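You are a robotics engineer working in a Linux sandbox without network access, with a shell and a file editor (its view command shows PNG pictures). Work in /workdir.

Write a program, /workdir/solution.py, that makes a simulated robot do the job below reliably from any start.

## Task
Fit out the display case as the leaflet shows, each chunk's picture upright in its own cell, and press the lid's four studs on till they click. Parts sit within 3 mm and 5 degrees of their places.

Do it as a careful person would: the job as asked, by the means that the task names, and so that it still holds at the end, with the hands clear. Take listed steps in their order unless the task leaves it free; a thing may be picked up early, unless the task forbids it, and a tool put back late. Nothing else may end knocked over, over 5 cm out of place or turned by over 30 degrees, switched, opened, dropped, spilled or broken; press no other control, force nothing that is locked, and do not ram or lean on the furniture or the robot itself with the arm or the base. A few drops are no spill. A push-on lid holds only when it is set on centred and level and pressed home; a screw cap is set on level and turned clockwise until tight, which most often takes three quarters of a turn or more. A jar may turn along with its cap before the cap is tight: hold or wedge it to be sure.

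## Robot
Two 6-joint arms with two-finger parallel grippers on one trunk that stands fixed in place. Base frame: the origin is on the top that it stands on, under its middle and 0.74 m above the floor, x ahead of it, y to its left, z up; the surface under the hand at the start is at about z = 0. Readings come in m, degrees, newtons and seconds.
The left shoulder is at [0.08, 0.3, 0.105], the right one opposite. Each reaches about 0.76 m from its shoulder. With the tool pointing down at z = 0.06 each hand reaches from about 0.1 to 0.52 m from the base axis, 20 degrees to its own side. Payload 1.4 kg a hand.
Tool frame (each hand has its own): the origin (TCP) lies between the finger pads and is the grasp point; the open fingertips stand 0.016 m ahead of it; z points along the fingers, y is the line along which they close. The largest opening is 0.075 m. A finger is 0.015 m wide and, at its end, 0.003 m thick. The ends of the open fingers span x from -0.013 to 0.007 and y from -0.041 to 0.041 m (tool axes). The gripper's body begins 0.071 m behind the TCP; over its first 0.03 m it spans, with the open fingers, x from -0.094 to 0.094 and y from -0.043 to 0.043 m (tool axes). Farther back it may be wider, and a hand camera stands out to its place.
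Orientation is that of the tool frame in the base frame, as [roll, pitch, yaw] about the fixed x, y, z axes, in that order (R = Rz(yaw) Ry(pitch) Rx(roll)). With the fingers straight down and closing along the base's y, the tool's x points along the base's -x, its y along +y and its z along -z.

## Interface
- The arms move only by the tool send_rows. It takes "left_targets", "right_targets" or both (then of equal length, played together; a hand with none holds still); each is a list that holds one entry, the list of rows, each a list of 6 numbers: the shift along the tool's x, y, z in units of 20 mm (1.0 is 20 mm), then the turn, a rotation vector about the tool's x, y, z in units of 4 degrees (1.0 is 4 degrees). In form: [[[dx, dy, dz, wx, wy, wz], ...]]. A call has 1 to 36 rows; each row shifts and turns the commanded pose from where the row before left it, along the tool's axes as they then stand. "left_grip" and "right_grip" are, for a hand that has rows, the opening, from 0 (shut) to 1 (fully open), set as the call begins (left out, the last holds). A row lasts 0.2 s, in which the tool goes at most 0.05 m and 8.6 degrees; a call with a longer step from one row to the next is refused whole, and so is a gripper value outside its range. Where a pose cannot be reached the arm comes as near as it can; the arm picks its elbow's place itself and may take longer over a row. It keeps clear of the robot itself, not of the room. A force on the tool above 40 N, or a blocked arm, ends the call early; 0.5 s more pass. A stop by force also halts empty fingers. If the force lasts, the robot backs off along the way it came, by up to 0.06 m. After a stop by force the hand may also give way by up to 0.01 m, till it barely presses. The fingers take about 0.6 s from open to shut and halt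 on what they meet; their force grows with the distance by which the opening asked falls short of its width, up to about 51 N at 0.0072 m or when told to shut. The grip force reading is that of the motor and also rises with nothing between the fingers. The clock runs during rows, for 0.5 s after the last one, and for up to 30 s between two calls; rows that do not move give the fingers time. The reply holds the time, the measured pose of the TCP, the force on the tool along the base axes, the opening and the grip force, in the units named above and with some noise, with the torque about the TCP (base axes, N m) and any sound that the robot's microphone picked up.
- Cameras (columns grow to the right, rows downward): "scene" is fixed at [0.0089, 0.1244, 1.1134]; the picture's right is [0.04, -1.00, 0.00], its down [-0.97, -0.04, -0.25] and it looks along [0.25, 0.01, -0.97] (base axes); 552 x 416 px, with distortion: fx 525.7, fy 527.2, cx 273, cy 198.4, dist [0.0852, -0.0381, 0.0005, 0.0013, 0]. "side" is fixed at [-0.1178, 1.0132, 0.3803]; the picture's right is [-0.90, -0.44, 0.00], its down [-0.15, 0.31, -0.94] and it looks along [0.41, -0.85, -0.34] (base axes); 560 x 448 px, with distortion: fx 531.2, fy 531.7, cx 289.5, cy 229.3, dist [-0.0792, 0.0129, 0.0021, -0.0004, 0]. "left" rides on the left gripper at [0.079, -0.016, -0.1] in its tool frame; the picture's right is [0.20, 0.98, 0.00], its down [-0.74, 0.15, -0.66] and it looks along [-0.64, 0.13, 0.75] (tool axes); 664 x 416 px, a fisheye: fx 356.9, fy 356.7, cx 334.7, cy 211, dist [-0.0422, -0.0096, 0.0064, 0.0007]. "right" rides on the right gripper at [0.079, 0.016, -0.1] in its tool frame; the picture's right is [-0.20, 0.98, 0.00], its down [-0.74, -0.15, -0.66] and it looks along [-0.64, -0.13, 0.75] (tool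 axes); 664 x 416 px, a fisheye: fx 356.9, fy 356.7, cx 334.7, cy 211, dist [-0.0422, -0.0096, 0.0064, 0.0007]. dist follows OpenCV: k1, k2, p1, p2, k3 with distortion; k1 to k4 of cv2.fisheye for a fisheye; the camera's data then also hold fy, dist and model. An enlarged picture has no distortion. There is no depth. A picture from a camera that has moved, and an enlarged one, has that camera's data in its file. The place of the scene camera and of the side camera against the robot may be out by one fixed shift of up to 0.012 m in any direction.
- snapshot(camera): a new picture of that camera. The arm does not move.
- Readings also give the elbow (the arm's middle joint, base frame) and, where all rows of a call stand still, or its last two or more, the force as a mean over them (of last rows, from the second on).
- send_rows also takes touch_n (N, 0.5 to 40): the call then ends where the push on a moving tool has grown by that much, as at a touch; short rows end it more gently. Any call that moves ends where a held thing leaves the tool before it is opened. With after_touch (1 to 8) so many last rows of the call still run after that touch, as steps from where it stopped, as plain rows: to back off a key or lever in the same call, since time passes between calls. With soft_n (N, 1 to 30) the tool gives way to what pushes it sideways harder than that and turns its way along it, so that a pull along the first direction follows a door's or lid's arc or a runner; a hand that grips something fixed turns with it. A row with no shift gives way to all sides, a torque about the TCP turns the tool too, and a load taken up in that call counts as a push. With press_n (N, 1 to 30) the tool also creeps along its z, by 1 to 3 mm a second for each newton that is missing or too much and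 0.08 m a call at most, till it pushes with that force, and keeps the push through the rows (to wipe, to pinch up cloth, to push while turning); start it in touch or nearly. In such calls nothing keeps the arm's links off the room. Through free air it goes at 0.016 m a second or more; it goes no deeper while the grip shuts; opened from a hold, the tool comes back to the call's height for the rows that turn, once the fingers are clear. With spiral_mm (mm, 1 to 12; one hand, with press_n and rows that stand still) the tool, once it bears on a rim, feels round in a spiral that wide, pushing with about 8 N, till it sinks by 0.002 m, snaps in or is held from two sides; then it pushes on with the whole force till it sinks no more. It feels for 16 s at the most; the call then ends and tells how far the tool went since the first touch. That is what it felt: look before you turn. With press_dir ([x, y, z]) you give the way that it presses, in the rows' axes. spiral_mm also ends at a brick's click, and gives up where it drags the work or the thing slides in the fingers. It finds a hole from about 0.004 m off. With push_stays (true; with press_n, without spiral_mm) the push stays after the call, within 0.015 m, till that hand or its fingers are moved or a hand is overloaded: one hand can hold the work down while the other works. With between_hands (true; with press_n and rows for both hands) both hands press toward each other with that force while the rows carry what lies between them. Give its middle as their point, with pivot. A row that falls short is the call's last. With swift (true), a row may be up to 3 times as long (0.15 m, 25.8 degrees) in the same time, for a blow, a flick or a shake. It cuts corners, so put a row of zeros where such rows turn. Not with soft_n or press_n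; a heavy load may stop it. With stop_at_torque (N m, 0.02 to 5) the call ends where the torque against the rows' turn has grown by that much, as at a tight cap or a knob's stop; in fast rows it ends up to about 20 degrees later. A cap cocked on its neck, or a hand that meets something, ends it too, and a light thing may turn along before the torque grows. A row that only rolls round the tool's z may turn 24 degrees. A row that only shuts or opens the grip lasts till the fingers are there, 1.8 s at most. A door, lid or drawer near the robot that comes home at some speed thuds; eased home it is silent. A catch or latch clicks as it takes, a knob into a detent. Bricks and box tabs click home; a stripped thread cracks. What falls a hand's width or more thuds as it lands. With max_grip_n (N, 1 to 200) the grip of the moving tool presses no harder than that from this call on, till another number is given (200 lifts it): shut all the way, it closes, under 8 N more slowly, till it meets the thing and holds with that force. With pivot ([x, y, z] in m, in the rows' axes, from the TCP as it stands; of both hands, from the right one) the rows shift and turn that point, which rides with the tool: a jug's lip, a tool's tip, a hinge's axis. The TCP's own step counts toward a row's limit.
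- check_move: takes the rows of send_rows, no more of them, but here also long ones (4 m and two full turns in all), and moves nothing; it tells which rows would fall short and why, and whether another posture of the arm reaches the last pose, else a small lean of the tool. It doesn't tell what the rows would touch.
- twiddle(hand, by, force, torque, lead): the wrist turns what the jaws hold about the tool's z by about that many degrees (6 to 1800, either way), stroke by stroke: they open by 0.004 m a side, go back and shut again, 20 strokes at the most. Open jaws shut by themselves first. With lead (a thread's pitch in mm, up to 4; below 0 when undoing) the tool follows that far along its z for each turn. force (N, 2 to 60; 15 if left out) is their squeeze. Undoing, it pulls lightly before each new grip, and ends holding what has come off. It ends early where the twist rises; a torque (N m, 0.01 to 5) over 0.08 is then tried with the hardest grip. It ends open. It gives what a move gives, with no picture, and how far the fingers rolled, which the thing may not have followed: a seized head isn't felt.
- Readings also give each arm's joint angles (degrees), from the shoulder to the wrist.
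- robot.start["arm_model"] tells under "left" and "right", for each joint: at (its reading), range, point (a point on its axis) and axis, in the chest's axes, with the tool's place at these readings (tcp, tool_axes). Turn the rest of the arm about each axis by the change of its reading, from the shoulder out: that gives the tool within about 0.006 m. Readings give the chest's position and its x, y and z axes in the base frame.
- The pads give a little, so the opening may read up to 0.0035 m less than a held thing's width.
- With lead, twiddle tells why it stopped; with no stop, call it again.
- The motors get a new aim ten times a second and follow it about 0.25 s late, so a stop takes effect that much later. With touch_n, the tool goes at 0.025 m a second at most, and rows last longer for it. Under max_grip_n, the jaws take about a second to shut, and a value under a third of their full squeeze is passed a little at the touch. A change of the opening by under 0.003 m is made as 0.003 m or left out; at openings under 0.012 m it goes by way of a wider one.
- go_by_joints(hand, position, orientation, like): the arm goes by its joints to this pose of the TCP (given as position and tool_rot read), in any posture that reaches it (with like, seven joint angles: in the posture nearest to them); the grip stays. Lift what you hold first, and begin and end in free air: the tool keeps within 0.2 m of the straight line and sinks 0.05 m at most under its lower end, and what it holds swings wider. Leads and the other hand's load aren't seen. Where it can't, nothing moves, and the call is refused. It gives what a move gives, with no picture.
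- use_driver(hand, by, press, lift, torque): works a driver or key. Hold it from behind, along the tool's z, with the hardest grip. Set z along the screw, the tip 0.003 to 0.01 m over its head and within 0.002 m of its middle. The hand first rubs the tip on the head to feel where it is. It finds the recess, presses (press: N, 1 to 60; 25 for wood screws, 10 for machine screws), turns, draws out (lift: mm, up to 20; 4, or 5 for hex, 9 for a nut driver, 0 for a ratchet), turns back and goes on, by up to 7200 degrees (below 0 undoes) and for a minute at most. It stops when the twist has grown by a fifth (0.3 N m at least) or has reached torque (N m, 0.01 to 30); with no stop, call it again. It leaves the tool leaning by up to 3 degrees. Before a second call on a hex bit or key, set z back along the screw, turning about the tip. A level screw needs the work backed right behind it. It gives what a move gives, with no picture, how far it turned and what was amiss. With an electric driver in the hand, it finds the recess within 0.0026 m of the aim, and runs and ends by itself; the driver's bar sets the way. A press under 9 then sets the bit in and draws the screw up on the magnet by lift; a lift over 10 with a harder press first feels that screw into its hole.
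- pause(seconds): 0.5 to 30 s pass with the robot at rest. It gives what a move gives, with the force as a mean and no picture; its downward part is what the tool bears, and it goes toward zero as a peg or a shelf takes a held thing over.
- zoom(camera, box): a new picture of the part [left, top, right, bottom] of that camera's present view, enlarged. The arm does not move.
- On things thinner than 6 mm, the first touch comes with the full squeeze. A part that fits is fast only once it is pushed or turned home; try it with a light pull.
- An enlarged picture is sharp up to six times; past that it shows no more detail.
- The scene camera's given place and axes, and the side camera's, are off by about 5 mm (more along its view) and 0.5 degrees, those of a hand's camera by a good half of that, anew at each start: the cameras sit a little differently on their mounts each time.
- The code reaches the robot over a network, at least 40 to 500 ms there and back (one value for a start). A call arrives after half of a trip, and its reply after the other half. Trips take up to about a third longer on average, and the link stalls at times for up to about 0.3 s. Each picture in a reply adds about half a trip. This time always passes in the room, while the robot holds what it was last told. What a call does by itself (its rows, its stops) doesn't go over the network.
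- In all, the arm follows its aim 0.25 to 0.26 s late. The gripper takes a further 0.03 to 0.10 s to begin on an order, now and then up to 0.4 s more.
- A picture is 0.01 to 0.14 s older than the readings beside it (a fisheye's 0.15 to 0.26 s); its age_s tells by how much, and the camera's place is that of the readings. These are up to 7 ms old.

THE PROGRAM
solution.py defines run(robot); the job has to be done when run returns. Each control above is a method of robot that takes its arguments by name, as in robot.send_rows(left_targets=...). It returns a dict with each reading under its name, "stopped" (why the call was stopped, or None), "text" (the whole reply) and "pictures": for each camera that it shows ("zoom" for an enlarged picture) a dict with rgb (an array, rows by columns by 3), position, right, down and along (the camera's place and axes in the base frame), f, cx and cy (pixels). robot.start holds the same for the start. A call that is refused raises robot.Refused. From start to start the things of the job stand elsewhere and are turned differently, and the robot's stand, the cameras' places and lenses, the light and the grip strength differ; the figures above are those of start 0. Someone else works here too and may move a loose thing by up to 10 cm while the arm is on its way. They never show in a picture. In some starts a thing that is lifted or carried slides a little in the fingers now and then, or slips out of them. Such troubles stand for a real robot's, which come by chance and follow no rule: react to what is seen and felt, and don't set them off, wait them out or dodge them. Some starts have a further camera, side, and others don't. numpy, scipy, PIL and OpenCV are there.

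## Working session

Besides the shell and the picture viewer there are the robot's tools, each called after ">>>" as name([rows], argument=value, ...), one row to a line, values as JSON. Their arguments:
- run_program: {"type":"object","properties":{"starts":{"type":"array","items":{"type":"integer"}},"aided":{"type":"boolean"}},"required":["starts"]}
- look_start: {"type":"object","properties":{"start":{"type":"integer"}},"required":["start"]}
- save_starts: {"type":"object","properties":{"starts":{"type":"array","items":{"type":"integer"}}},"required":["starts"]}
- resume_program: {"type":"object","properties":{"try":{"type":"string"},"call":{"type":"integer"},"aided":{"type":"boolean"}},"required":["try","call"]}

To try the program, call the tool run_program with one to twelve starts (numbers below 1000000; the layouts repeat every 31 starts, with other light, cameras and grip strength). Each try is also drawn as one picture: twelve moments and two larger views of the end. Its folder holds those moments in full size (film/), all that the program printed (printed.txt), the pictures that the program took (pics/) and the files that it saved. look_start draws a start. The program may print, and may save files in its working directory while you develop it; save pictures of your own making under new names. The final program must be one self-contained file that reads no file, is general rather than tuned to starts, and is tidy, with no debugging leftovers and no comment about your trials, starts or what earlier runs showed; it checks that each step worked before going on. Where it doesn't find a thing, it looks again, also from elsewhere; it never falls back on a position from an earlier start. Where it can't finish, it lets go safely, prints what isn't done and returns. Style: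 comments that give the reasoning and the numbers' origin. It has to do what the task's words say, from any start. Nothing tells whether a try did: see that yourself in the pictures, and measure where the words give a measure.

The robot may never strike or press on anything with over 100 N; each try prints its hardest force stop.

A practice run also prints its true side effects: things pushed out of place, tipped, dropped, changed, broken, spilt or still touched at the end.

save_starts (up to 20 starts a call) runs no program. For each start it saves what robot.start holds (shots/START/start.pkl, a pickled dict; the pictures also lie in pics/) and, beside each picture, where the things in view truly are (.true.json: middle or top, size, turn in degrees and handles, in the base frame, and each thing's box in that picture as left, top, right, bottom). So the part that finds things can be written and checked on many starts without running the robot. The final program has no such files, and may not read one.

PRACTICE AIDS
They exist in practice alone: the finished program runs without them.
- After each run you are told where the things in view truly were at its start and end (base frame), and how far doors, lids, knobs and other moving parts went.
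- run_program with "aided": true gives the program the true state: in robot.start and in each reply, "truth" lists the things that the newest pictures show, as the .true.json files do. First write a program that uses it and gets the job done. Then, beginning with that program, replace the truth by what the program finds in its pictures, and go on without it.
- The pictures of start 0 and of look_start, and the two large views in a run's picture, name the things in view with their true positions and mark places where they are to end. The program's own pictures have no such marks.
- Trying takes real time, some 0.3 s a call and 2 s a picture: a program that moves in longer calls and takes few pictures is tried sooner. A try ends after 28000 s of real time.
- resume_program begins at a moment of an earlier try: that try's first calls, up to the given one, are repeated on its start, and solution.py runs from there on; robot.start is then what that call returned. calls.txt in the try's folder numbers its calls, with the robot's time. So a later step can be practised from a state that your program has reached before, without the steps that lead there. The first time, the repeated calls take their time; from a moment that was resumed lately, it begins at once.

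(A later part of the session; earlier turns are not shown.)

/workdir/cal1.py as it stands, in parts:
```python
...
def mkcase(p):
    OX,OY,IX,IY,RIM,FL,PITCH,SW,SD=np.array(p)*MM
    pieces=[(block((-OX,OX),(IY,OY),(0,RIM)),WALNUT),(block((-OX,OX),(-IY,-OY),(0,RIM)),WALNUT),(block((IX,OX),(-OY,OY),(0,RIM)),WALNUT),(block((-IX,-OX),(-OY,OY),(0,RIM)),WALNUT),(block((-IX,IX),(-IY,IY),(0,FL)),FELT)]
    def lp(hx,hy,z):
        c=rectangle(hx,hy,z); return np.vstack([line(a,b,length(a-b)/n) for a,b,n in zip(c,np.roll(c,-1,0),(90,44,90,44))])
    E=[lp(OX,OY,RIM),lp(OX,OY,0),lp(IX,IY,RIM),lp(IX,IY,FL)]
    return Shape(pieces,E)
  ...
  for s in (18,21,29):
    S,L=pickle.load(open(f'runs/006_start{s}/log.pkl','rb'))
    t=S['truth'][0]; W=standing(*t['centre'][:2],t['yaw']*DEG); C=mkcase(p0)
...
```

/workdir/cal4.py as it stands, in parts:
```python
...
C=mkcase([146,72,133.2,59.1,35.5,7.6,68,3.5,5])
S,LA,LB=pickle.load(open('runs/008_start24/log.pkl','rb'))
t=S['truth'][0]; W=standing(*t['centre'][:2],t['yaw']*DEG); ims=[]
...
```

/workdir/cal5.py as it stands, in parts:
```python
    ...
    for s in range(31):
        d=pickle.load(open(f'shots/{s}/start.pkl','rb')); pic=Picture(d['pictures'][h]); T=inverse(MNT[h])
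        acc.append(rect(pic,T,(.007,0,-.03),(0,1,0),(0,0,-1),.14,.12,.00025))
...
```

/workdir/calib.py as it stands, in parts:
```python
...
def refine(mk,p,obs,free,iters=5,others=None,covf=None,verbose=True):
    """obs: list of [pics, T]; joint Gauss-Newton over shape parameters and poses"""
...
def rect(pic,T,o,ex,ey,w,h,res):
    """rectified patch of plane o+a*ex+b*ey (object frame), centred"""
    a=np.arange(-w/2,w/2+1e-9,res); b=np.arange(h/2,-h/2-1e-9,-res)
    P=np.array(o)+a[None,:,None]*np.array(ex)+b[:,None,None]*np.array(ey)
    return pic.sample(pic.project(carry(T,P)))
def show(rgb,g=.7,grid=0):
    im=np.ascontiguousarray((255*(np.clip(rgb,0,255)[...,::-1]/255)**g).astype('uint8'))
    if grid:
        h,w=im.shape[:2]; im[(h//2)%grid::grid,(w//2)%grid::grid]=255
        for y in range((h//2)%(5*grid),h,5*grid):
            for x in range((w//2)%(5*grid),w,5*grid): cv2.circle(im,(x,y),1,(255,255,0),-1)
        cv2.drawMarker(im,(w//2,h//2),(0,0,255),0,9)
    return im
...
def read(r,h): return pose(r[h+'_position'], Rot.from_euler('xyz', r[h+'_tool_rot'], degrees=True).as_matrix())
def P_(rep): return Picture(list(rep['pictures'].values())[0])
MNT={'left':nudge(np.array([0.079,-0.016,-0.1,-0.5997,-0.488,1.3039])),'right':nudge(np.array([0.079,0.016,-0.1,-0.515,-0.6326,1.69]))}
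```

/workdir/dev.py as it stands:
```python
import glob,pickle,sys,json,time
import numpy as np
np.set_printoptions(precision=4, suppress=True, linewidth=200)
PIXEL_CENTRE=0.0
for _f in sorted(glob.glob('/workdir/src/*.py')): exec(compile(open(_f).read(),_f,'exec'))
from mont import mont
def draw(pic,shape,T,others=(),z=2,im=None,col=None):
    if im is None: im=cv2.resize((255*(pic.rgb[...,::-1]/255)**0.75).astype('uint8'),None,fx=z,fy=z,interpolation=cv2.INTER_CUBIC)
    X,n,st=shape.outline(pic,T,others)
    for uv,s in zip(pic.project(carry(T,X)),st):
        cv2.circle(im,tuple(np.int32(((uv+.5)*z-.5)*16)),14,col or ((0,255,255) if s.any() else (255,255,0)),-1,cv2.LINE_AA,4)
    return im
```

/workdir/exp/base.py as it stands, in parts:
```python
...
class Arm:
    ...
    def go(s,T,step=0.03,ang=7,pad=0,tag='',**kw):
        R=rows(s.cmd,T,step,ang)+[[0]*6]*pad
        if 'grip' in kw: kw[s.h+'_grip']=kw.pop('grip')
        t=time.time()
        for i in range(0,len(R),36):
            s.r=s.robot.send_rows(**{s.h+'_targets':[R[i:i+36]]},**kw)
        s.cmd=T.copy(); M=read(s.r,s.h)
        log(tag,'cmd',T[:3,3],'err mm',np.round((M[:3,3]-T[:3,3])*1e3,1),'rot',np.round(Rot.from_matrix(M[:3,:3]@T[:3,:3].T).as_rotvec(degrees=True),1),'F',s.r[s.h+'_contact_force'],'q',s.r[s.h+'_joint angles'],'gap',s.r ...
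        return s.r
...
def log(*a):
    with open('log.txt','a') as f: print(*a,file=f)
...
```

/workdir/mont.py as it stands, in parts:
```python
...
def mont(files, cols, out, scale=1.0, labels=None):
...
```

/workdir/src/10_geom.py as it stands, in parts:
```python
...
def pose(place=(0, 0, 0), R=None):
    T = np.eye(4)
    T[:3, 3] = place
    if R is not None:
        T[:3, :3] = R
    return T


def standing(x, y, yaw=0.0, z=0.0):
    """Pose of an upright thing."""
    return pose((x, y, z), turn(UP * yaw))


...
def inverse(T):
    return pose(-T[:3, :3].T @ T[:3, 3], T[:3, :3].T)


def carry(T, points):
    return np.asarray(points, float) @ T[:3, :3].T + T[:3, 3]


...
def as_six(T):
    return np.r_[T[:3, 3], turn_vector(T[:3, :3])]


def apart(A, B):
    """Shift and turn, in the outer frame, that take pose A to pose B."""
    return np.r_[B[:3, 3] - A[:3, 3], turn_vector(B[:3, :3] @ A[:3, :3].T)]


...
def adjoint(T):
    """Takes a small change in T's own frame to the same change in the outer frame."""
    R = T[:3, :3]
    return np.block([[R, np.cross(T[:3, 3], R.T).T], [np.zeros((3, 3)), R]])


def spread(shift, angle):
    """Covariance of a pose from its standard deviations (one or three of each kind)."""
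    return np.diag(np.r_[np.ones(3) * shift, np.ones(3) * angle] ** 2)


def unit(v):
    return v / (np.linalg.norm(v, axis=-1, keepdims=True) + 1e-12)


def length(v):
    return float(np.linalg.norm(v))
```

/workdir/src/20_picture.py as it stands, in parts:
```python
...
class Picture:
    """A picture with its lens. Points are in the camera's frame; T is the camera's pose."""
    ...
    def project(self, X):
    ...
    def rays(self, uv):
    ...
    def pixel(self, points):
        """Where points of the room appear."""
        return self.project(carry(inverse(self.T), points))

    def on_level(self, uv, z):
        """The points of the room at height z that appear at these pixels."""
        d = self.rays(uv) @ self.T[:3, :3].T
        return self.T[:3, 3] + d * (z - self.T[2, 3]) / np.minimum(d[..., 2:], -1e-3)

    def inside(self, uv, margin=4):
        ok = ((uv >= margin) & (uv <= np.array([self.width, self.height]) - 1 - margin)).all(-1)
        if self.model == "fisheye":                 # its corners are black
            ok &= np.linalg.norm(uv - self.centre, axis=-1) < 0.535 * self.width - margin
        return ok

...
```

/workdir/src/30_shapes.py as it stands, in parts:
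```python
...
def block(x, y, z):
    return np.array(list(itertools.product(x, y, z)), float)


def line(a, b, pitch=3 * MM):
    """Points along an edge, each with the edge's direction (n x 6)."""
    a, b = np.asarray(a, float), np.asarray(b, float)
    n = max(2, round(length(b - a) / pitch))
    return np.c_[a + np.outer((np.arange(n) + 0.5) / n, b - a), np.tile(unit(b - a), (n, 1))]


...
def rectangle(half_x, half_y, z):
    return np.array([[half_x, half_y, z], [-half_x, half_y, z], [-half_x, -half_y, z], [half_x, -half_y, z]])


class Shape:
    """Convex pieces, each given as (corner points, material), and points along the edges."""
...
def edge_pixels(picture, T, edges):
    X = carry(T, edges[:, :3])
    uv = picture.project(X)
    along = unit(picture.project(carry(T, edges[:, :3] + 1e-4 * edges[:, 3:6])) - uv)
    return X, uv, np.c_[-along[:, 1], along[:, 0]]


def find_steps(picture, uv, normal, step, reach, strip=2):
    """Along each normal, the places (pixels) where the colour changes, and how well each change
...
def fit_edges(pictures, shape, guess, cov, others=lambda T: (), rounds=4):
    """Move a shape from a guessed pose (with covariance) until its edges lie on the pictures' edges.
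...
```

View /workdir/v/a.png

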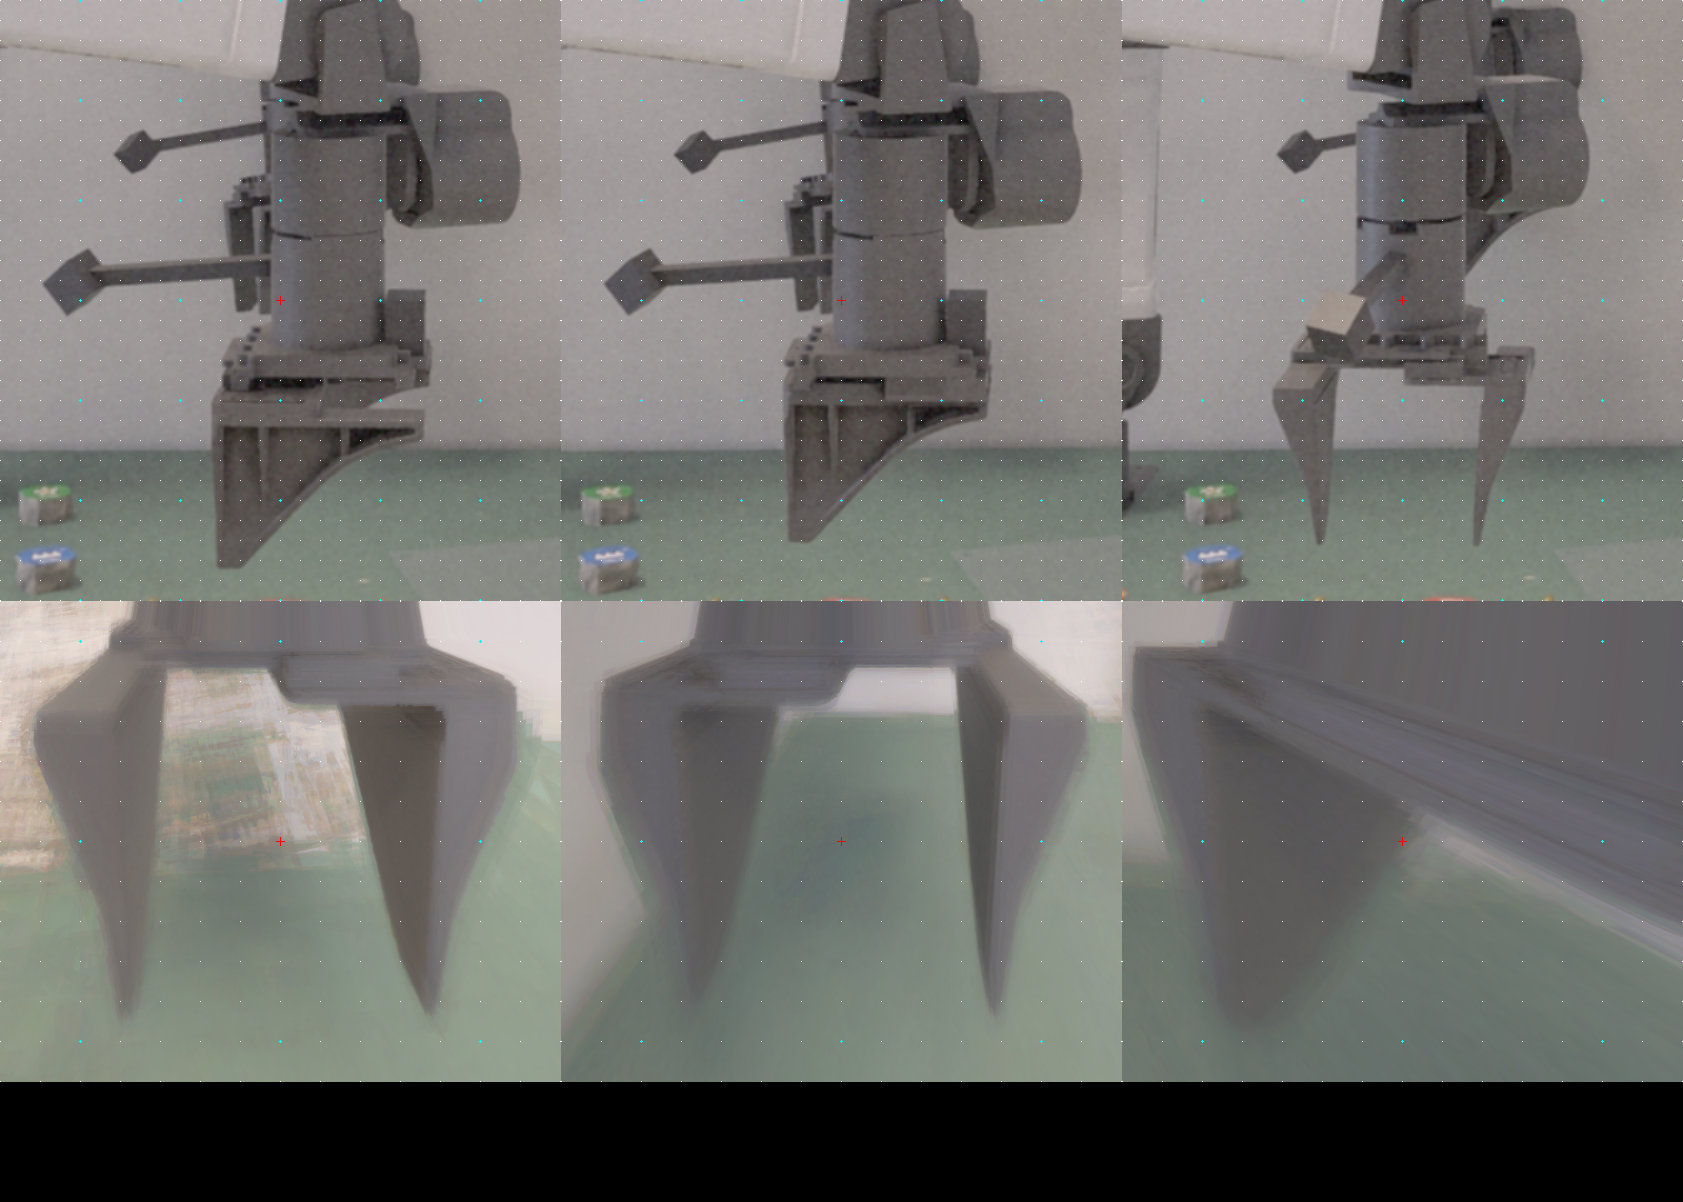

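```bash
cd /workdir && cat > cal6.py <<'E'
from calib import *
class Drawing:
    def __init__(self,edges,steps): self.edges,self.steps=edges,steps
    def outline(self,picture,T,others):
        X,uv,n=edge_pixels(picture,T,self.edges); k=picture.inside(uv)
        return self.edges[k,:3],n[k],self.steps[k]
def ln(a,b,n): a=np.array(a)*MM; b=np.array(b)*MM; return line(a,b,length(a-b)/n)
def mkf(p,g=37.5):
    E=[];St=[]
    for s,(a0,a1,b0,b1,c0,c1,tz) in ((1,p[:7]),(-1,p[:7])):
        for e in (ln((7,s*(g+b1),-42),(7,s*(g+b0),-18),14),ln((7,s*(g+a1),-7),(7,s*(g+a0),12),14),ln((7,s*(g+2.2),tz),(7,s*(g+.5),tz),4),ln((c0,s*g,10),(c1,s*(g+1.5),-22),22)):
            E.append(e); St.append(np.tile(s*np.array([-.05,-.2,.6]),(len(e),1)))
    return Drawing(np.vstack(E),np.vstack(St))
p=[3.3,6.5,9.5,18.5,-10,-40,16]
obs=[];ims=[]
for h in ('left','right'):
    for s in range(31):
        d=pickle.load(open(f'shots/{s}/start.pkl','rb')); pic=Picture(d['pictures'][h]); G=inverse(MNT[h]); A=adjoint(inverse(G))
        f=fit_edges([pic],mkf(p),G,A@spread(.002,.4*DEG)@A.T)
        obs.append([[pic],f.T,(),h])
S,LA,LB=pickle.load(open('runs/008_start24/log.pkl','rb'))
for h,L in (('left',LA),('right',LB)):
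    pic=P_([l for l in L if l[0]=='fing'][0][2]); G=inverse(MNT[h]); A=adjoint(inverse(G))
    obs+=[[[pic],fit_edges([pic],mkf(p),G,A@spread(.002,.4*DEG)@A.T).T,(),h]]*5
# parameters with the mount prior kept
p=np.array(p,float)
from scipy.spatial import cKDTree
for it in range(5):
    sh=mkf(p); D=[mkf(p+.01*e).edges[:,:3]-sh.edges[:,:3] for e in np.eye(7)]; H=np.eye(7); g=np.zeros(7); out={'left':[],'right':[]}
    for o in obs:
        pic=o[0][0]; G=inverse(MNT[o[3]]); A=adjoint(inverse(G)); cov=A@spread(.002,.3*DEG)@A.T
        f=fit_edges([pic],sh,G,cov); T=f.T; out[o[3]].append(np.r_[apart(MNT[o[3]],inverse(T))/np.r_[[MM]*3,[DEG]*3],f.share])
        X,n,st=sh.outline(pic,T,()); idx=cKDTree(sh.edges[:,:3]).query(X)[1]; uv=pic.project(carry(T,X))
        d=lambda dX:((pic.project(carry(T,X+dX))-uv)*n).sum(1); gr=np.stack([d(1e-5*e)/1e-5 for e in np.eye(3)],1)
        J=np.c_[gr,np.cross(X,gr),np.stack([d(x[idx])/.01 for x in D],1)]; off,w=find_steps(pic,uv,n,st,8); sg=[2,1.5,1,.8,.8][it]
        pr=w*np.exp(-.5*(off/sg)**2); w=pr.sum(1)/(pr.sum(1)+.12); r=(pr*off).sum(1)/(pr.sum(1)+1e-12)
        N=(J.T*w)@J; b=(J.T*w)@r; N[:6,:6]+=np.linalg.inv(cov); b[:6]-=np.linalg.inv(cov)@as_six(inverse(G)@T)
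        K=N[6:,:6]@np.linalg.inv(N[:6,:6]); H+=N[6:,6:]-K@N[:6,6:]; g+=b[6:]-K@b[:6]
    p+=np.linalg.solve(H,g); print(p.round(2))
for h in out: print(h,np.mean(out[h][:31],0).round(2),np.std(out[h][:31],0).round(2),np.min(out[h],0)[-1])
for h,L in (('left',LA),('right',LB)):
    for l in L:
      if l[0] in('fing','wide') and l[1][h+'_finger_gap']>.04:
        pic=P_(l[2]); G=inverse(MNT[h]); A=adjoint(inverse(G)); sh=mkf(p,l[1][h+'_finger_gap']*500)
        f=fit_edges([pic],sh,G,A@spread(.002,.3*DEG)@A.T); print(h,l[0],l[1][h+'_finger_gap'],(as_six(inverse(G)@f.T)/np.r_[[MM]*3,[DEG]*3]).round(2),round(f.share,2),(np.sqrt(np.diag(f.cov))/np.r_[[MM]*3,[DEG]*3]).round(2))
        if l[0]=='fing': ims.append(draw(pic,sh,f.T,z=1))
# rack
def mkrack(p):
    LL,SL,TH,Z0,Z1,PI,RX,RY0,RY1,RZ=np.array(p)*MM
    P=[(block((-RX,RX),(RY0,RY1),(0,RZ)),BEECH)]; E=[]
    def lp(c,ns): return [line(a,b,length(a-b)/n) for a,b,n in zip(c,np.roll(c,-1,0),ns)]
    for z in (0,RZ): E+=lp(rectangle(RX,(RY1-RY0)/2,z)+[0,(RY0+RY1)/2,0],(30,40,30,40))
    for k in range(4):
        l=SL if k else LL; P.append((block((-l,l),(-k*PI-TH,-k*PI+TH),(Z0,Z1)),PINE))
        for z in(Z0,Z1): E+=lp(rectangle(l,TH,z)+[0,-k*PI,0],(40,3,40,3))
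        E+=[line(c,c+[0,0,Z1-Z0],(Z1-Z0)/9) for c in rectangle(l,TH,Z0)+[0,-k*PI,0]]
    return Shape(P,E)
p=[137.5,63.5,3,5,33,32,55,-112,16,14]; obs=[]
for s in (18,21,29):
    S,L=pickle.load(open(f'runs/006_start{s}/log.pkl','rb')); t=S['truth'][1]; W=standing(*t['centre'][:2],t['yaw']*DEG)
    for l in L:
        if 'divider' in l[0]:
            pic=P_(l[2]); G=inverse(pic.T)@W; A=adjoint(inverse(G))
            obs.append([[pic],fit_edges([pic],mkrack(p),G,A@spread(.006,.5*DEG)@A.T).T])
p=refine(mkrack,p,obs,list(range(1,10)),7,verbose=False)
ims=ims[::2]+[draw(obs[i][0][0],mkrack(p),obs[i][1],z=1) for i in (2,6,13,18)]
mont(ims,3,'v/a.png',.8)
E
python3 cal6.py
```

```text
[  3.43   6.82  10.29  20.29 -10.39 -38.56  15.43]
[  3.46   6.83  10.35  20.37 -10.35 -38.5   15.51]
[  3.44   6.82  10.33  20.35 -10.33 -38.51  15.48]
[  3.44   6.81  10.32  20.34 -10.32 -38.51  15.48]
[  3.44   6.81  10.32  20.34 -10.32 -38.51  15.48]
left [ 1.03 -0.25 -0.35  0.02  0.09 -0.07  0.95] [3.05 1.37 2.68 0.15 0.14 0.13 0.05] 0.8030135669882337
right [ 0.75  0.47  0.48 -0.03  0.02 -0.04  0.99] [2.68 1.3  2.45 0.16 0.14 0.12 0.02] 0.7340317339786716
left wide 0.075 [-0.37  0.81  2.2  -0.19 -0.01  0.06] 0.92 [0.12 0.11 0.25 0.13 0.16 0.2 ]
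left fing 0.075 [-0.55  0.92  2.37 -0.35 -0.   -0.02] 0.94 [0.07 0.08 0.16 0.1  0.11 0.15]
left wide 0.045 [-0.34  0.83  2.07 -0.21  0.08  0.07] 0.6 [0.39 0.09 0.77 0.16 0.19 0.19]
left fing 0.045 [-0.69  0.94  2.66 -0.33  0.09 -0.11] 0.61 [0.29 0.06 0.56 0.12 0.15 0.14]
right wide 0.075 [-0.77  2.12 -3.1  -0.02 -0.01  0.  ] 0.77 [0.15 0.11 0.29 0.13 0.15 0.18]
right fing 0.075 [-0.93  2.31 -2.8  -0.04  0.1   0.15] 0.73 [0.09 0.08 0.18 0.11 0.12 0.15]
right wide 0.045 [-1.26  2.21 -2.34 -0.08 -0.15  0.1 ] 0.84 [0.17 0.07 0.34 0.11 0.15 0.18]
right fing 0.045 [-1.43  2.36 -2.17 -0.12 -0.14  0.2 ] 0.85 [0.1  0.05 0.21 0.08 0.11 0.13]
6 [ 137.5    63.55    3.05    6.04   32.56   32.     54.9  -109.99   13.81   12.13] rms 0.17 share 0.92
sd [0.02 0.   0.02 0.02 0.01 0.02 0.05 0.02 0.02]
```

View /workdir/v/a.png

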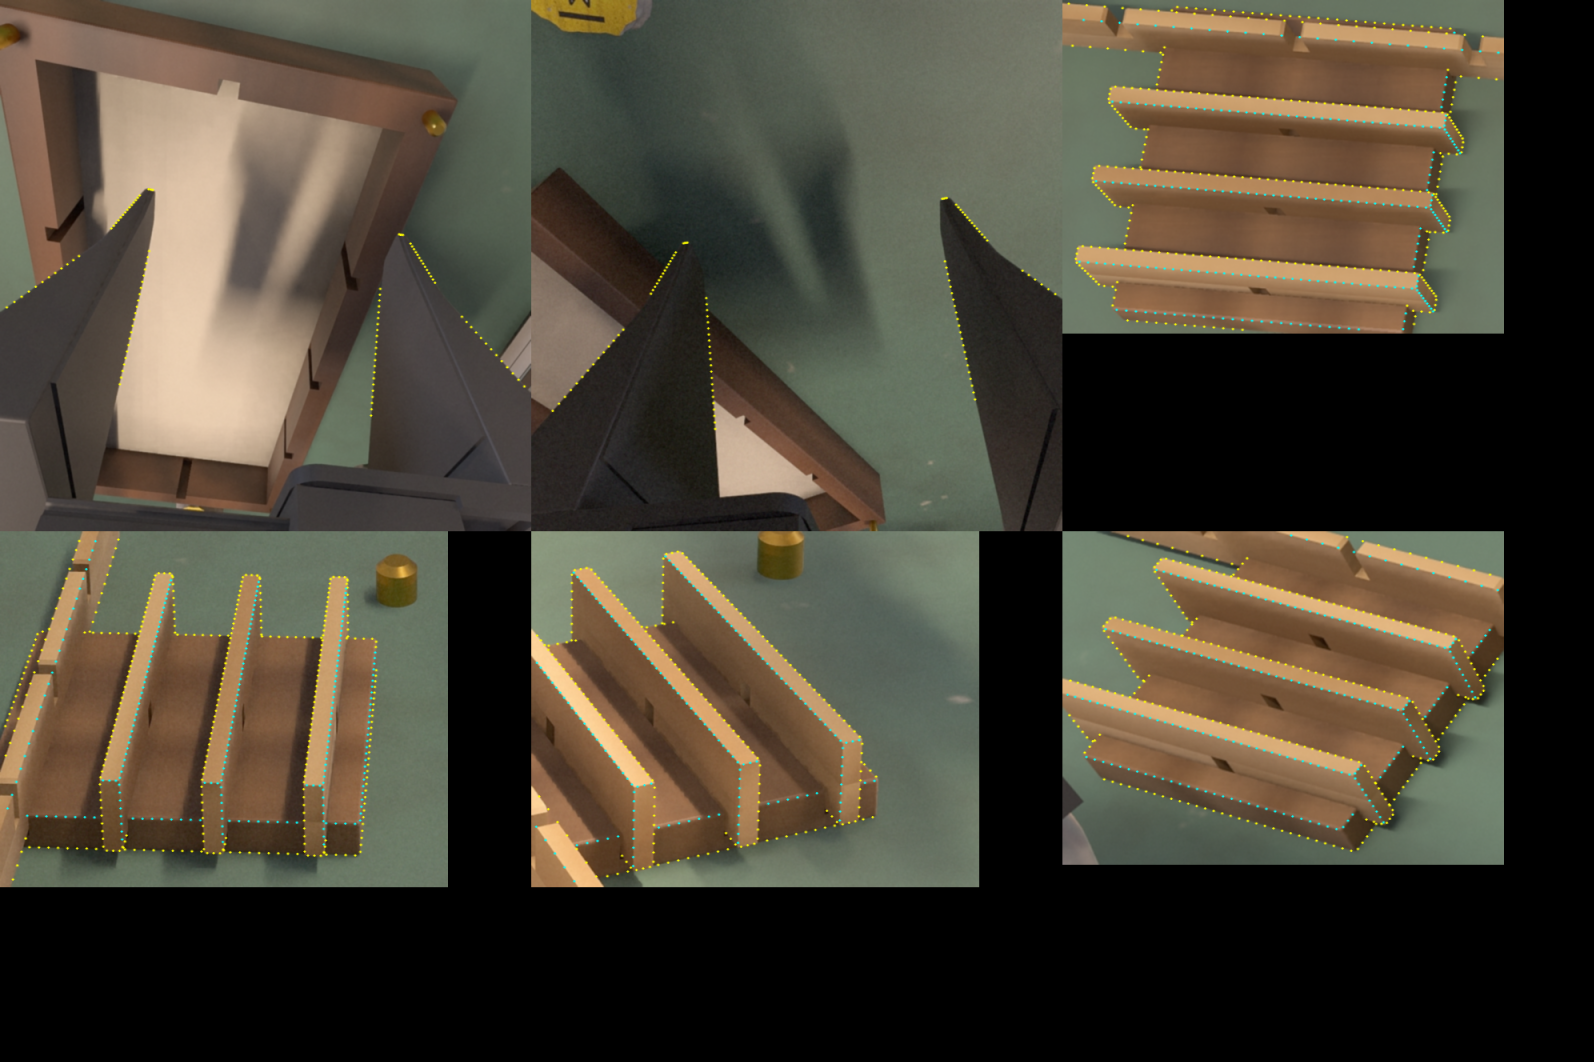

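```bash
cd /workdir
cat > cal7.py <<'E'
from calib import *
from cal1 import mkcase
C=mkcase([146,72,133.1,59.1,35.5,7.6,68,3.5,5])
T={}
for s in (18,21,29):
    S,L=pickle.load(open(f'runs/006_start{s}/log.pkl','rb'))
    for t in S['truth']:
        if 'chunk' not in t['name']: continue
        l=[l for l in L if l[0]==t['name']]
        if not l: continue
        pic=P_(l[0][2]); W=standing(*t['centre'][:2],t['yaw']*DEG)
        c=S['truth'][0]; Wc=standing(*c['centre'][:2],c['yaw']*DEG); pc=P_([l for l in L if l[0]=='display case'][0][2]); G=inverse(pc.T)@Wc; A=adjoint(inverse(G))
        cam=Wc@inverse(fit_edges([pc],C,G,A@spread(.006,.5*DEG)@A.T).T)
        T.setdefault(t['name'].split()[0],[]).append(rect(pic,inverse(cam)@W,(0,0,.019),(1,0,0),(0,1,0),.042,.042,.0001))
pickle.dump(T,open('v/chunks.pkl','wb'))
mont([show(v[0],.7,10) for v in T.values()],4,'v/a.png')
mont([show(v[k],.7) for k in (0,1,2) for v in T.values()],8,'v/b.png',.4)
E
python3 cal7.py
```

```text
(no output)
```

View /workdir/v/a.png

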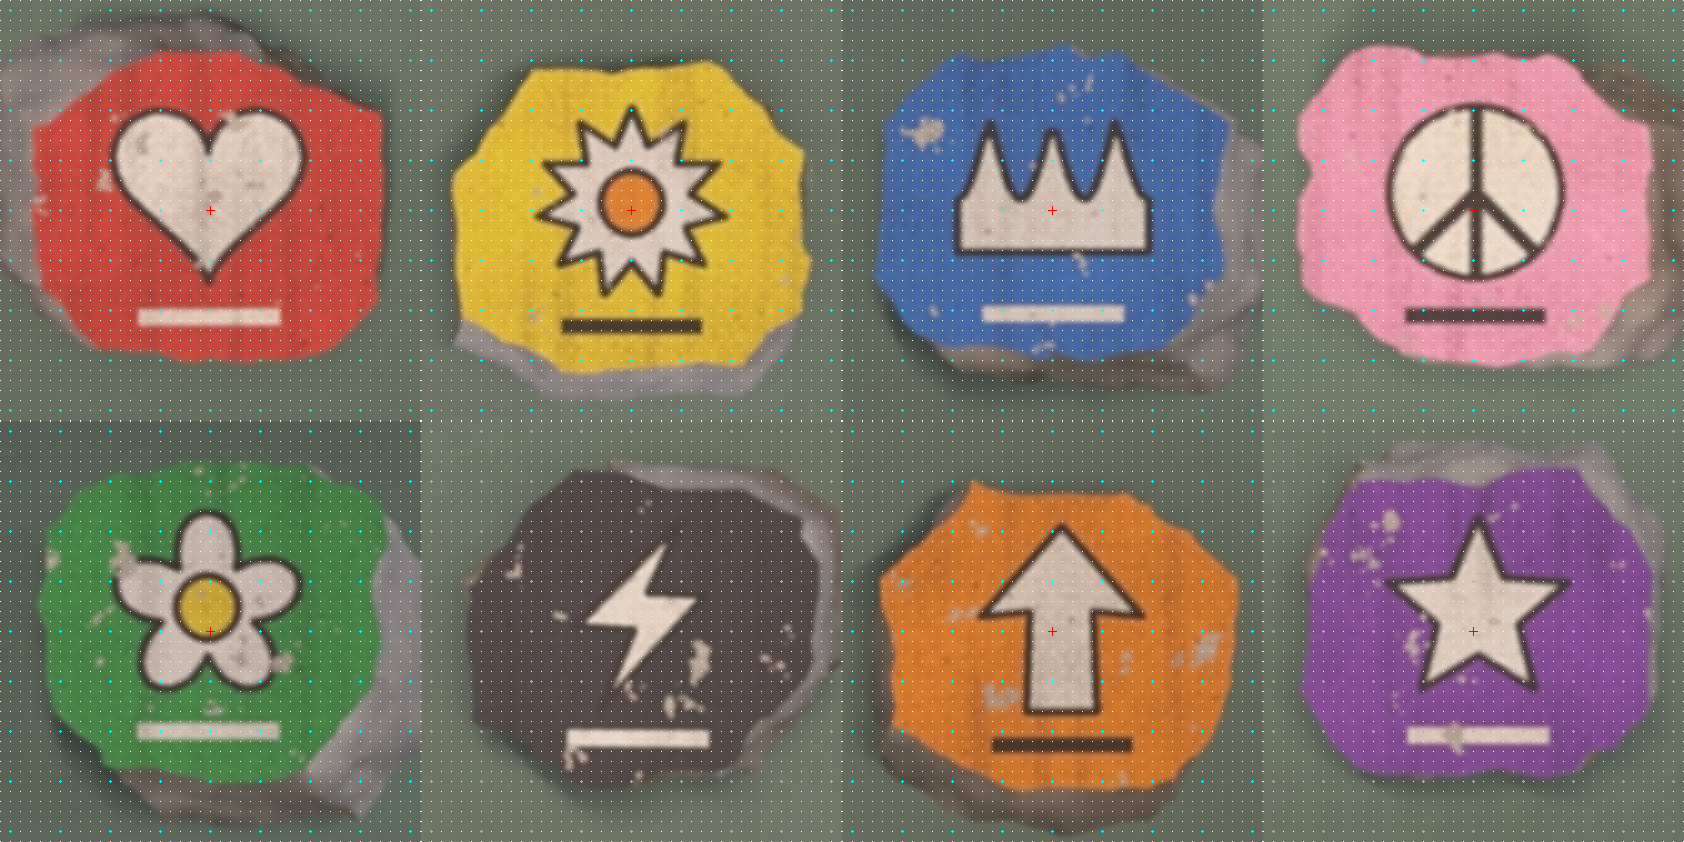

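View /workdir/v/b.png

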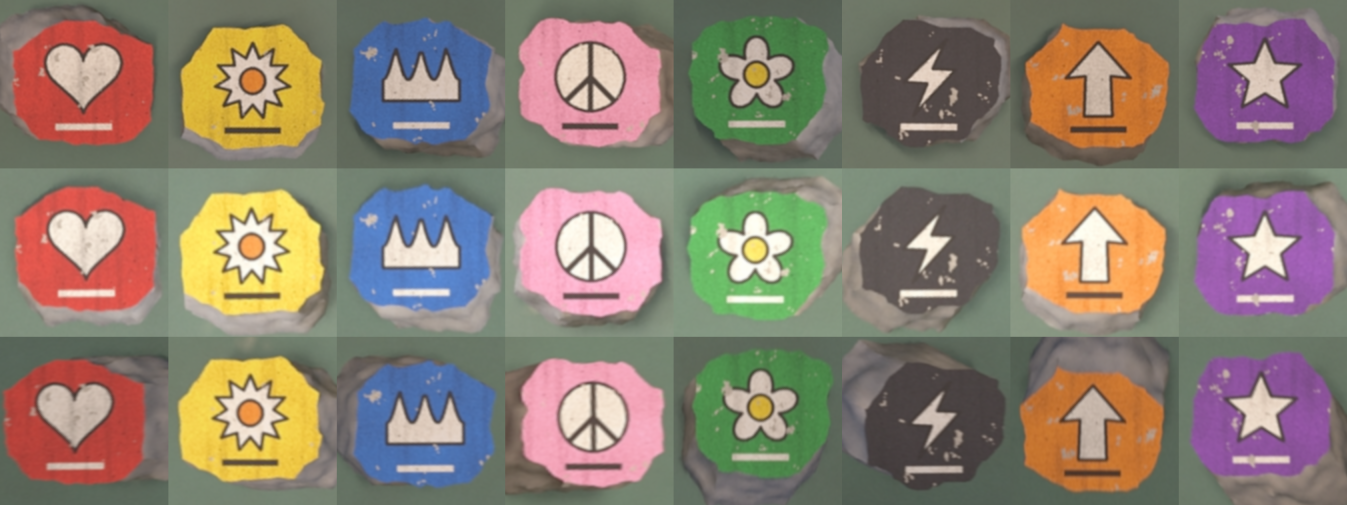

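```bash
cd /workdir && cat > cal8.py <<'E'
from calib import *
T=pickle.load(open('v/chunks.pkl','rb'))
def ring(n,radii,y):
    a=np.arange(n)*2*np.pi/n; r=np.resize(radii,n); return np.c_[r*np.sin(a),y+r*np.cos(a)]
def mirrored(half):
    h=np.reshape(half,(-1,2)); return np.vstack([h,h[::-1]*[-1,1]])
SY={'red':(lambda p:mirrored([0,*p[:-1],0,p[-1]]),[5.9,1.7,9,4.9,10.1,8.3,8.7,9.7,5.3,8.3,1.6,2,-4.5,-7.2]),
'yellow':(lambda p:ring(22,p[:2],p[2]),[9.4,5.9,1.8]),
'blue':(lambda p:mirrored([0,*p]),[8.3,2.1,1.3,4.1,1.3,6.3,8.6,8.1,2.3,9.5,.8,9.5,-4.4]),
'pink':(lambda p:ring(32,p[:1],p[1]),[8.7,1.8]),
'green':(lambda p:ring(50,[*p[:6],*p[4:0:-1]],p[6]),[9.5,9.3,8.7,7.6,6,4.5,1.8]),
'black':(lambda p:np.reshape(p,(-1,2)),[3.5,10.2,-6.3,.5,-.9,.1,-3.2,-7,7,3.7,1.3,4.1]),
'orange':(lambda p:mirrored([0,*p]),[11.4,8,2.3,3,2.9,3.6,-7.3]),
'purple':(lambda p:ring(10,p[:2],p[2]),[9.5,4.2,1.8])}
PAINT={'red':(185,45,35),'yellow':(205,160,28),'blue':(40,72,140),'pink':(225,125,145),'green':(42,103,42),'black':(52,43,42),'orange':(190,90,22),'purple':(100,45,118)}
def render(name,p,bar=(7,.75),w=.9,K=40):
    n=42*K; im=np.full((n,n,3),PAINT[name],np.uint8); px=lambda P:np.int32(np.round((np.array(P)*[K,-K]+n/2-.5)*16)); W=(210,185,165); D=(42,34,30)
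    def shape(P,c): cv2.fillPoly(im,[px(P)],c,cv2.LINE_AA,4); cv2.polylines(im,[px(P)],True,D,int(round(w*K)),cv2.LINE_AA,4)
    shape(SY[name][0](p),W)
    if name in('yellow','green'): shape(ring(24,3.2,1.8),PAINT['orange' if name=='yellow' else 'yellow'])
    if name=='pink':
        for e in ring(8,8.7,1.8)[[0,3,4,5]]: cv2.polylines(im,[px([e,(0,1.8)])],False,D,int(1.25*K),cv2.LINE_AA,4)
    cv2.fillPoly(im,[px(rectangle(*bar,0)[:,:2]+[0,-10.6])],D if name in('yellow','pink','orange') else W,cv2.LINE_AA,4)
    return cv2.GaussianBlur(cv2.resize(im,(210,210),interpolation=cv2.INTER_AREA).astype('float32'),(0,0),1.8)
yy,xx=np.mgrid[:210,:210]; X=(xx-104.5)/5; Y=(104.5-yy)/5; m=((X/14)**2+(Y/13.5)**2<1)|((abs(X)<8.5)&(abs(Y)<12.3))
ims=[];off=[]
for name in SY:
    def warp(k,q):
        c,s=np.cos(q[2]*DEG),np.sin(q[2]*DEG)
        return cv2.remap(T[name][k],np.float32(210+10*(c*X-s*Y+q[0])),np.float32(210-10*(s*X+c*Y+q[1])),cv2.INTER_CUBIC)
    def res(z):
        t=render(name,z[9:])[m]; A=np.c_[t,np.ones(len(t))]; out=[]
        for k in range(3):
            b=warp(k,z[3*k:3*k+3])[m]; out.append((b-A@np.linalg.lstsq(A,b,rcond=None)[0]).ravel()/b.mean()*100)
        return np.concatenate(out)
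    z=np.r_[np.zeros(9),SY[name][1]]
    for k in range(3):
        r=cv2.matchTemplate(warp(k,[0,0,0]),render(name,z[9:])[45:165,50:160],cv2.TM_CCOEFF_NORMED); l=cv2.minMaxLoc(r)[3]; z[3*k:3*k+2]=(l[0]-50)/5,(45-l[1])/5
    for it in range(6):
        r=res(z); J=np.stack([(res(z+.1*e)-res(z-.1*e))/.2 for e in np.eye(len(z))],1); w=1/(1+(r/15)**2)
        z-=np.linalg.solve((J.T*w)@J+1e3*np.eye(len(z)),(J.T*w)@r)
    print(name,z[9:].round(2).tolist(),'rms %.1f'%r.std()); off+=list(z[:9].reshape(3,3)[:2])
    ims+=[show(warp(0,z[:3])),show(render(name,z[9:]))]
print(np.mean(off,0),np.std(off,0))
mont(ims,8,'v/a.png',.8)
E
python3 cal8.py
cat > cal9.py <<'E'
from calib import *
from cal1 import mkcase
C=mkcase([146,72,133.1,59.1,35.5,7.6,68,3.5,5]); ims=[]
S,L=pickle.load(open('runs/007_start18/log.pkl','rb')); c=S['truth'][0]; Wc=standing(*c['centre'][:2],c['yaw']*DEG)
Z=[]
for i,l in enumerate(L):
    if l[0]=='hand' and L[i+1][0]=='slot':
        pics=[P_(l[2])]
        for m in L[i+1:]:
            if m[0]!='slot': break
            pics.append(P_(m[2]))
        G=inverse(pics[0].T)@Wc; A=adjoint(inverse(G)); f=fit_edges(pics[:1],C,G,A@spread(.008,2*DEG)@A.T); f=fit_edges(pics,C,f.T,A@spread(.001,.3*DEG)@A.T); Z.append((pics,f.T))
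sh=lambda *a:ims.append(show(rect(*a,.03,.03,.0001),.5,10))
sh(Z[0][0][1],Z[0][1],(.133,0,.025),(0,1,0),(0,0,1))
sh(Z[1][0][1],Z[1][1],(.135,0,.0355),(0,1,0),(1,0,0))
sh(Z[2][0][1],Z[2][1],(0,-.06,.0355),(1,0,0),(0,1,0))
sh(Z[1][0][2],Z[1][1],(.14,.065,.047),(1,0,0),(0,1,0))
sh(Z[1][0][2],Z[1][1],(.14,.065,.0355),(1,0,0),(0,1,0))
for s in (21,):
    S,L=pickle.load(open(f'runs/006_start{s}/log.pkl','rb')); g=lambda n:[t for t in S['truth'] if t['name']==n][0]; W=lambda n:standing(*g(n)['centre'][:2],g(n)['yaw']*DEG)
    cams=[]
    for l in L:
        if l[0]=='display case':
            pc=P_(l[2]); G=inverse(pc.T)@W('display case'); A=adjoint(inverse(G)); f=fit_edges([pc],C,G,A@spread(.006,.5*DEG)@A.T); cams.append(W('display case')@inverse(f.T))
    pp=lambda n,k:P_([l for l in L if l[0]==n][k][2])
    sh(pp('clear lid',0),inverse(cams[0])@W('clear lid'),(.14,.065,.003),(1,0,0),(0,1,0))
    sh(pp('long divider',0),inverse(cams[0])@W('long divider'),(0.068,-.003,.025),(1,0,0),(0,0,1))
    for n in ('clear lid','press stud'):
        w=W(n); d=w[:3,3]-cams[1][:3,3]
        sh(pp(n,-1 if n=='clear lid' else 2),inverse(cams[1])@standing(*w[:2,3],np.arctan2(d[1],d[0])),(0,0,.01),(0,1,0),(0,0,1))
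    w=W('display case')@pose((-.1395,.0655,0)); d=w[:3,3]-cams[1][:3,3]
    sh(pp('display case',1),inverse(cams[1])@standing(*w[:2,3],np.arctan2(d[1],d[0])),(0,0,.04),(0,1,0),(0,0,1))
mont(ims,5,'v/b.png')
S,L=pickle.load(open('runs/006_start29/log.pkl','rb')); c=S['truth'][0]; Wc=standing(*c['centre'][:2],c['yaw']*DEG); pc=P_([l for l in L if l[0]=='display case'][0][2]); G=inverse(pc.T)@Wc; A=adjoint(inverse(G)); f=fit_edges([pc],C,G,A@spread(.006,.5*DEG)@A.T)
a=show(rect(pc,f.T,(0,-.072,.02),(1,0,0),(0,0,1),.3,.05,.0002),.5,25); a2=show(rect(pc,f.T,(0,-.06,.0355),(1,0,0),(0,1,0),.3,.03,.0002),.5,25); b=cv2.imread('v/b.png'); c=cv2.imread('v/a.png')
cv2.imwrite('v/b.png',np.vstack([b[:,:1501],a,a2,cv2.resize(c,(1501,375))]))
# leaflet corners from the enlarged picture
d=json.load(open('runs/004_start18/pics/001_zoom.json')); d['rgb']=cv2.imread('runs/004_start18/pics/001_zoom.png')[...,::-1]; p=Picture(d)
bl,br=p.on_level(np.array([[84,349.5],[506,326.]]),0); print(bl,br,length(bl-br))
ex=unit(br-bl); ey=np.cross(UP,ex)
r=least_squares(lambda z:(p.pixel(np.array([bl,br])+z[0]*(ey*np.cos(z[1])+UP*np.sin(z[1])))-[[12,48],[514,23.5]]).ravel(),[.3,1]); print(r.x[0],r.x[1]/DEG,r.fun)
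up=ey*np.cos(r.x[1])+UP*np.sin(r.x[1]); n=np.cross(ex,up)
for uv in [(386.5,282),(415.5,281),(444,280),(472.5,278),(387.5,305),(416,303.5),(444,302),(472.5,300)]:
    ray=p.T[:3,:3]@p.rays(np.array(uv)); X=p.T[:3,3]+ray*((bl-p.T[:3,3])@n)/(ray@n)-(bl+br)/2; print((X@ex).round(4),(X@up).round(4))
E
python3 cal9.py
```

```text
red [6.19, 1.33, 9.12, 5.02, 10.34, 8.37, 8.84, 9.86, 5.36, 8.31, 1.57, 1.66, -4.41, -7.0] rms 9.3
yellow [9.42, 5.98, 1.77] rms 8.3
blue [8.12, 2.51, 1.15, 3.91, 1.16, 6.34, 8.67, 8.39, 2.22, 9.66, 0.36, 9.6, -4.46] rms 8.1
pink [8.63, 1.79] rms 6.0
green [9.66, 9.39, 8.78, 7.7, 6.36, 4.96, 1.76] rms 12.5
black [3.91, 10.98, -6.48, 0.44, -0.59, 0.18, -3.47, -7.53, 6.82, 3.83, 1.06, 3.99] rms 19.5
orange [11.41, 7.97, 2.41, 3.21, 2.62, 3.54, -7.32] rms 8.3
purple [9.65, 4.39, 1.78] rms 8.8
[ 0.184  -0.1261  0.0759] [0.3978 0.5455 0.2656]
[0.5143 0.4798 0.    ] [0.5182 0.059  0.    ] 0.4208331088316715
0.300243682794985 59.15311141822684 [-0.3084  0.7003 -0.7886 -0.6408]
0.0932 0.0577
0.1213 0.0571
0.149 0.0565
0.1767 0.0569
0.0931 0.0319
0.1211 0.0318
0.1487 0.0318
0.1767 0.0322
```

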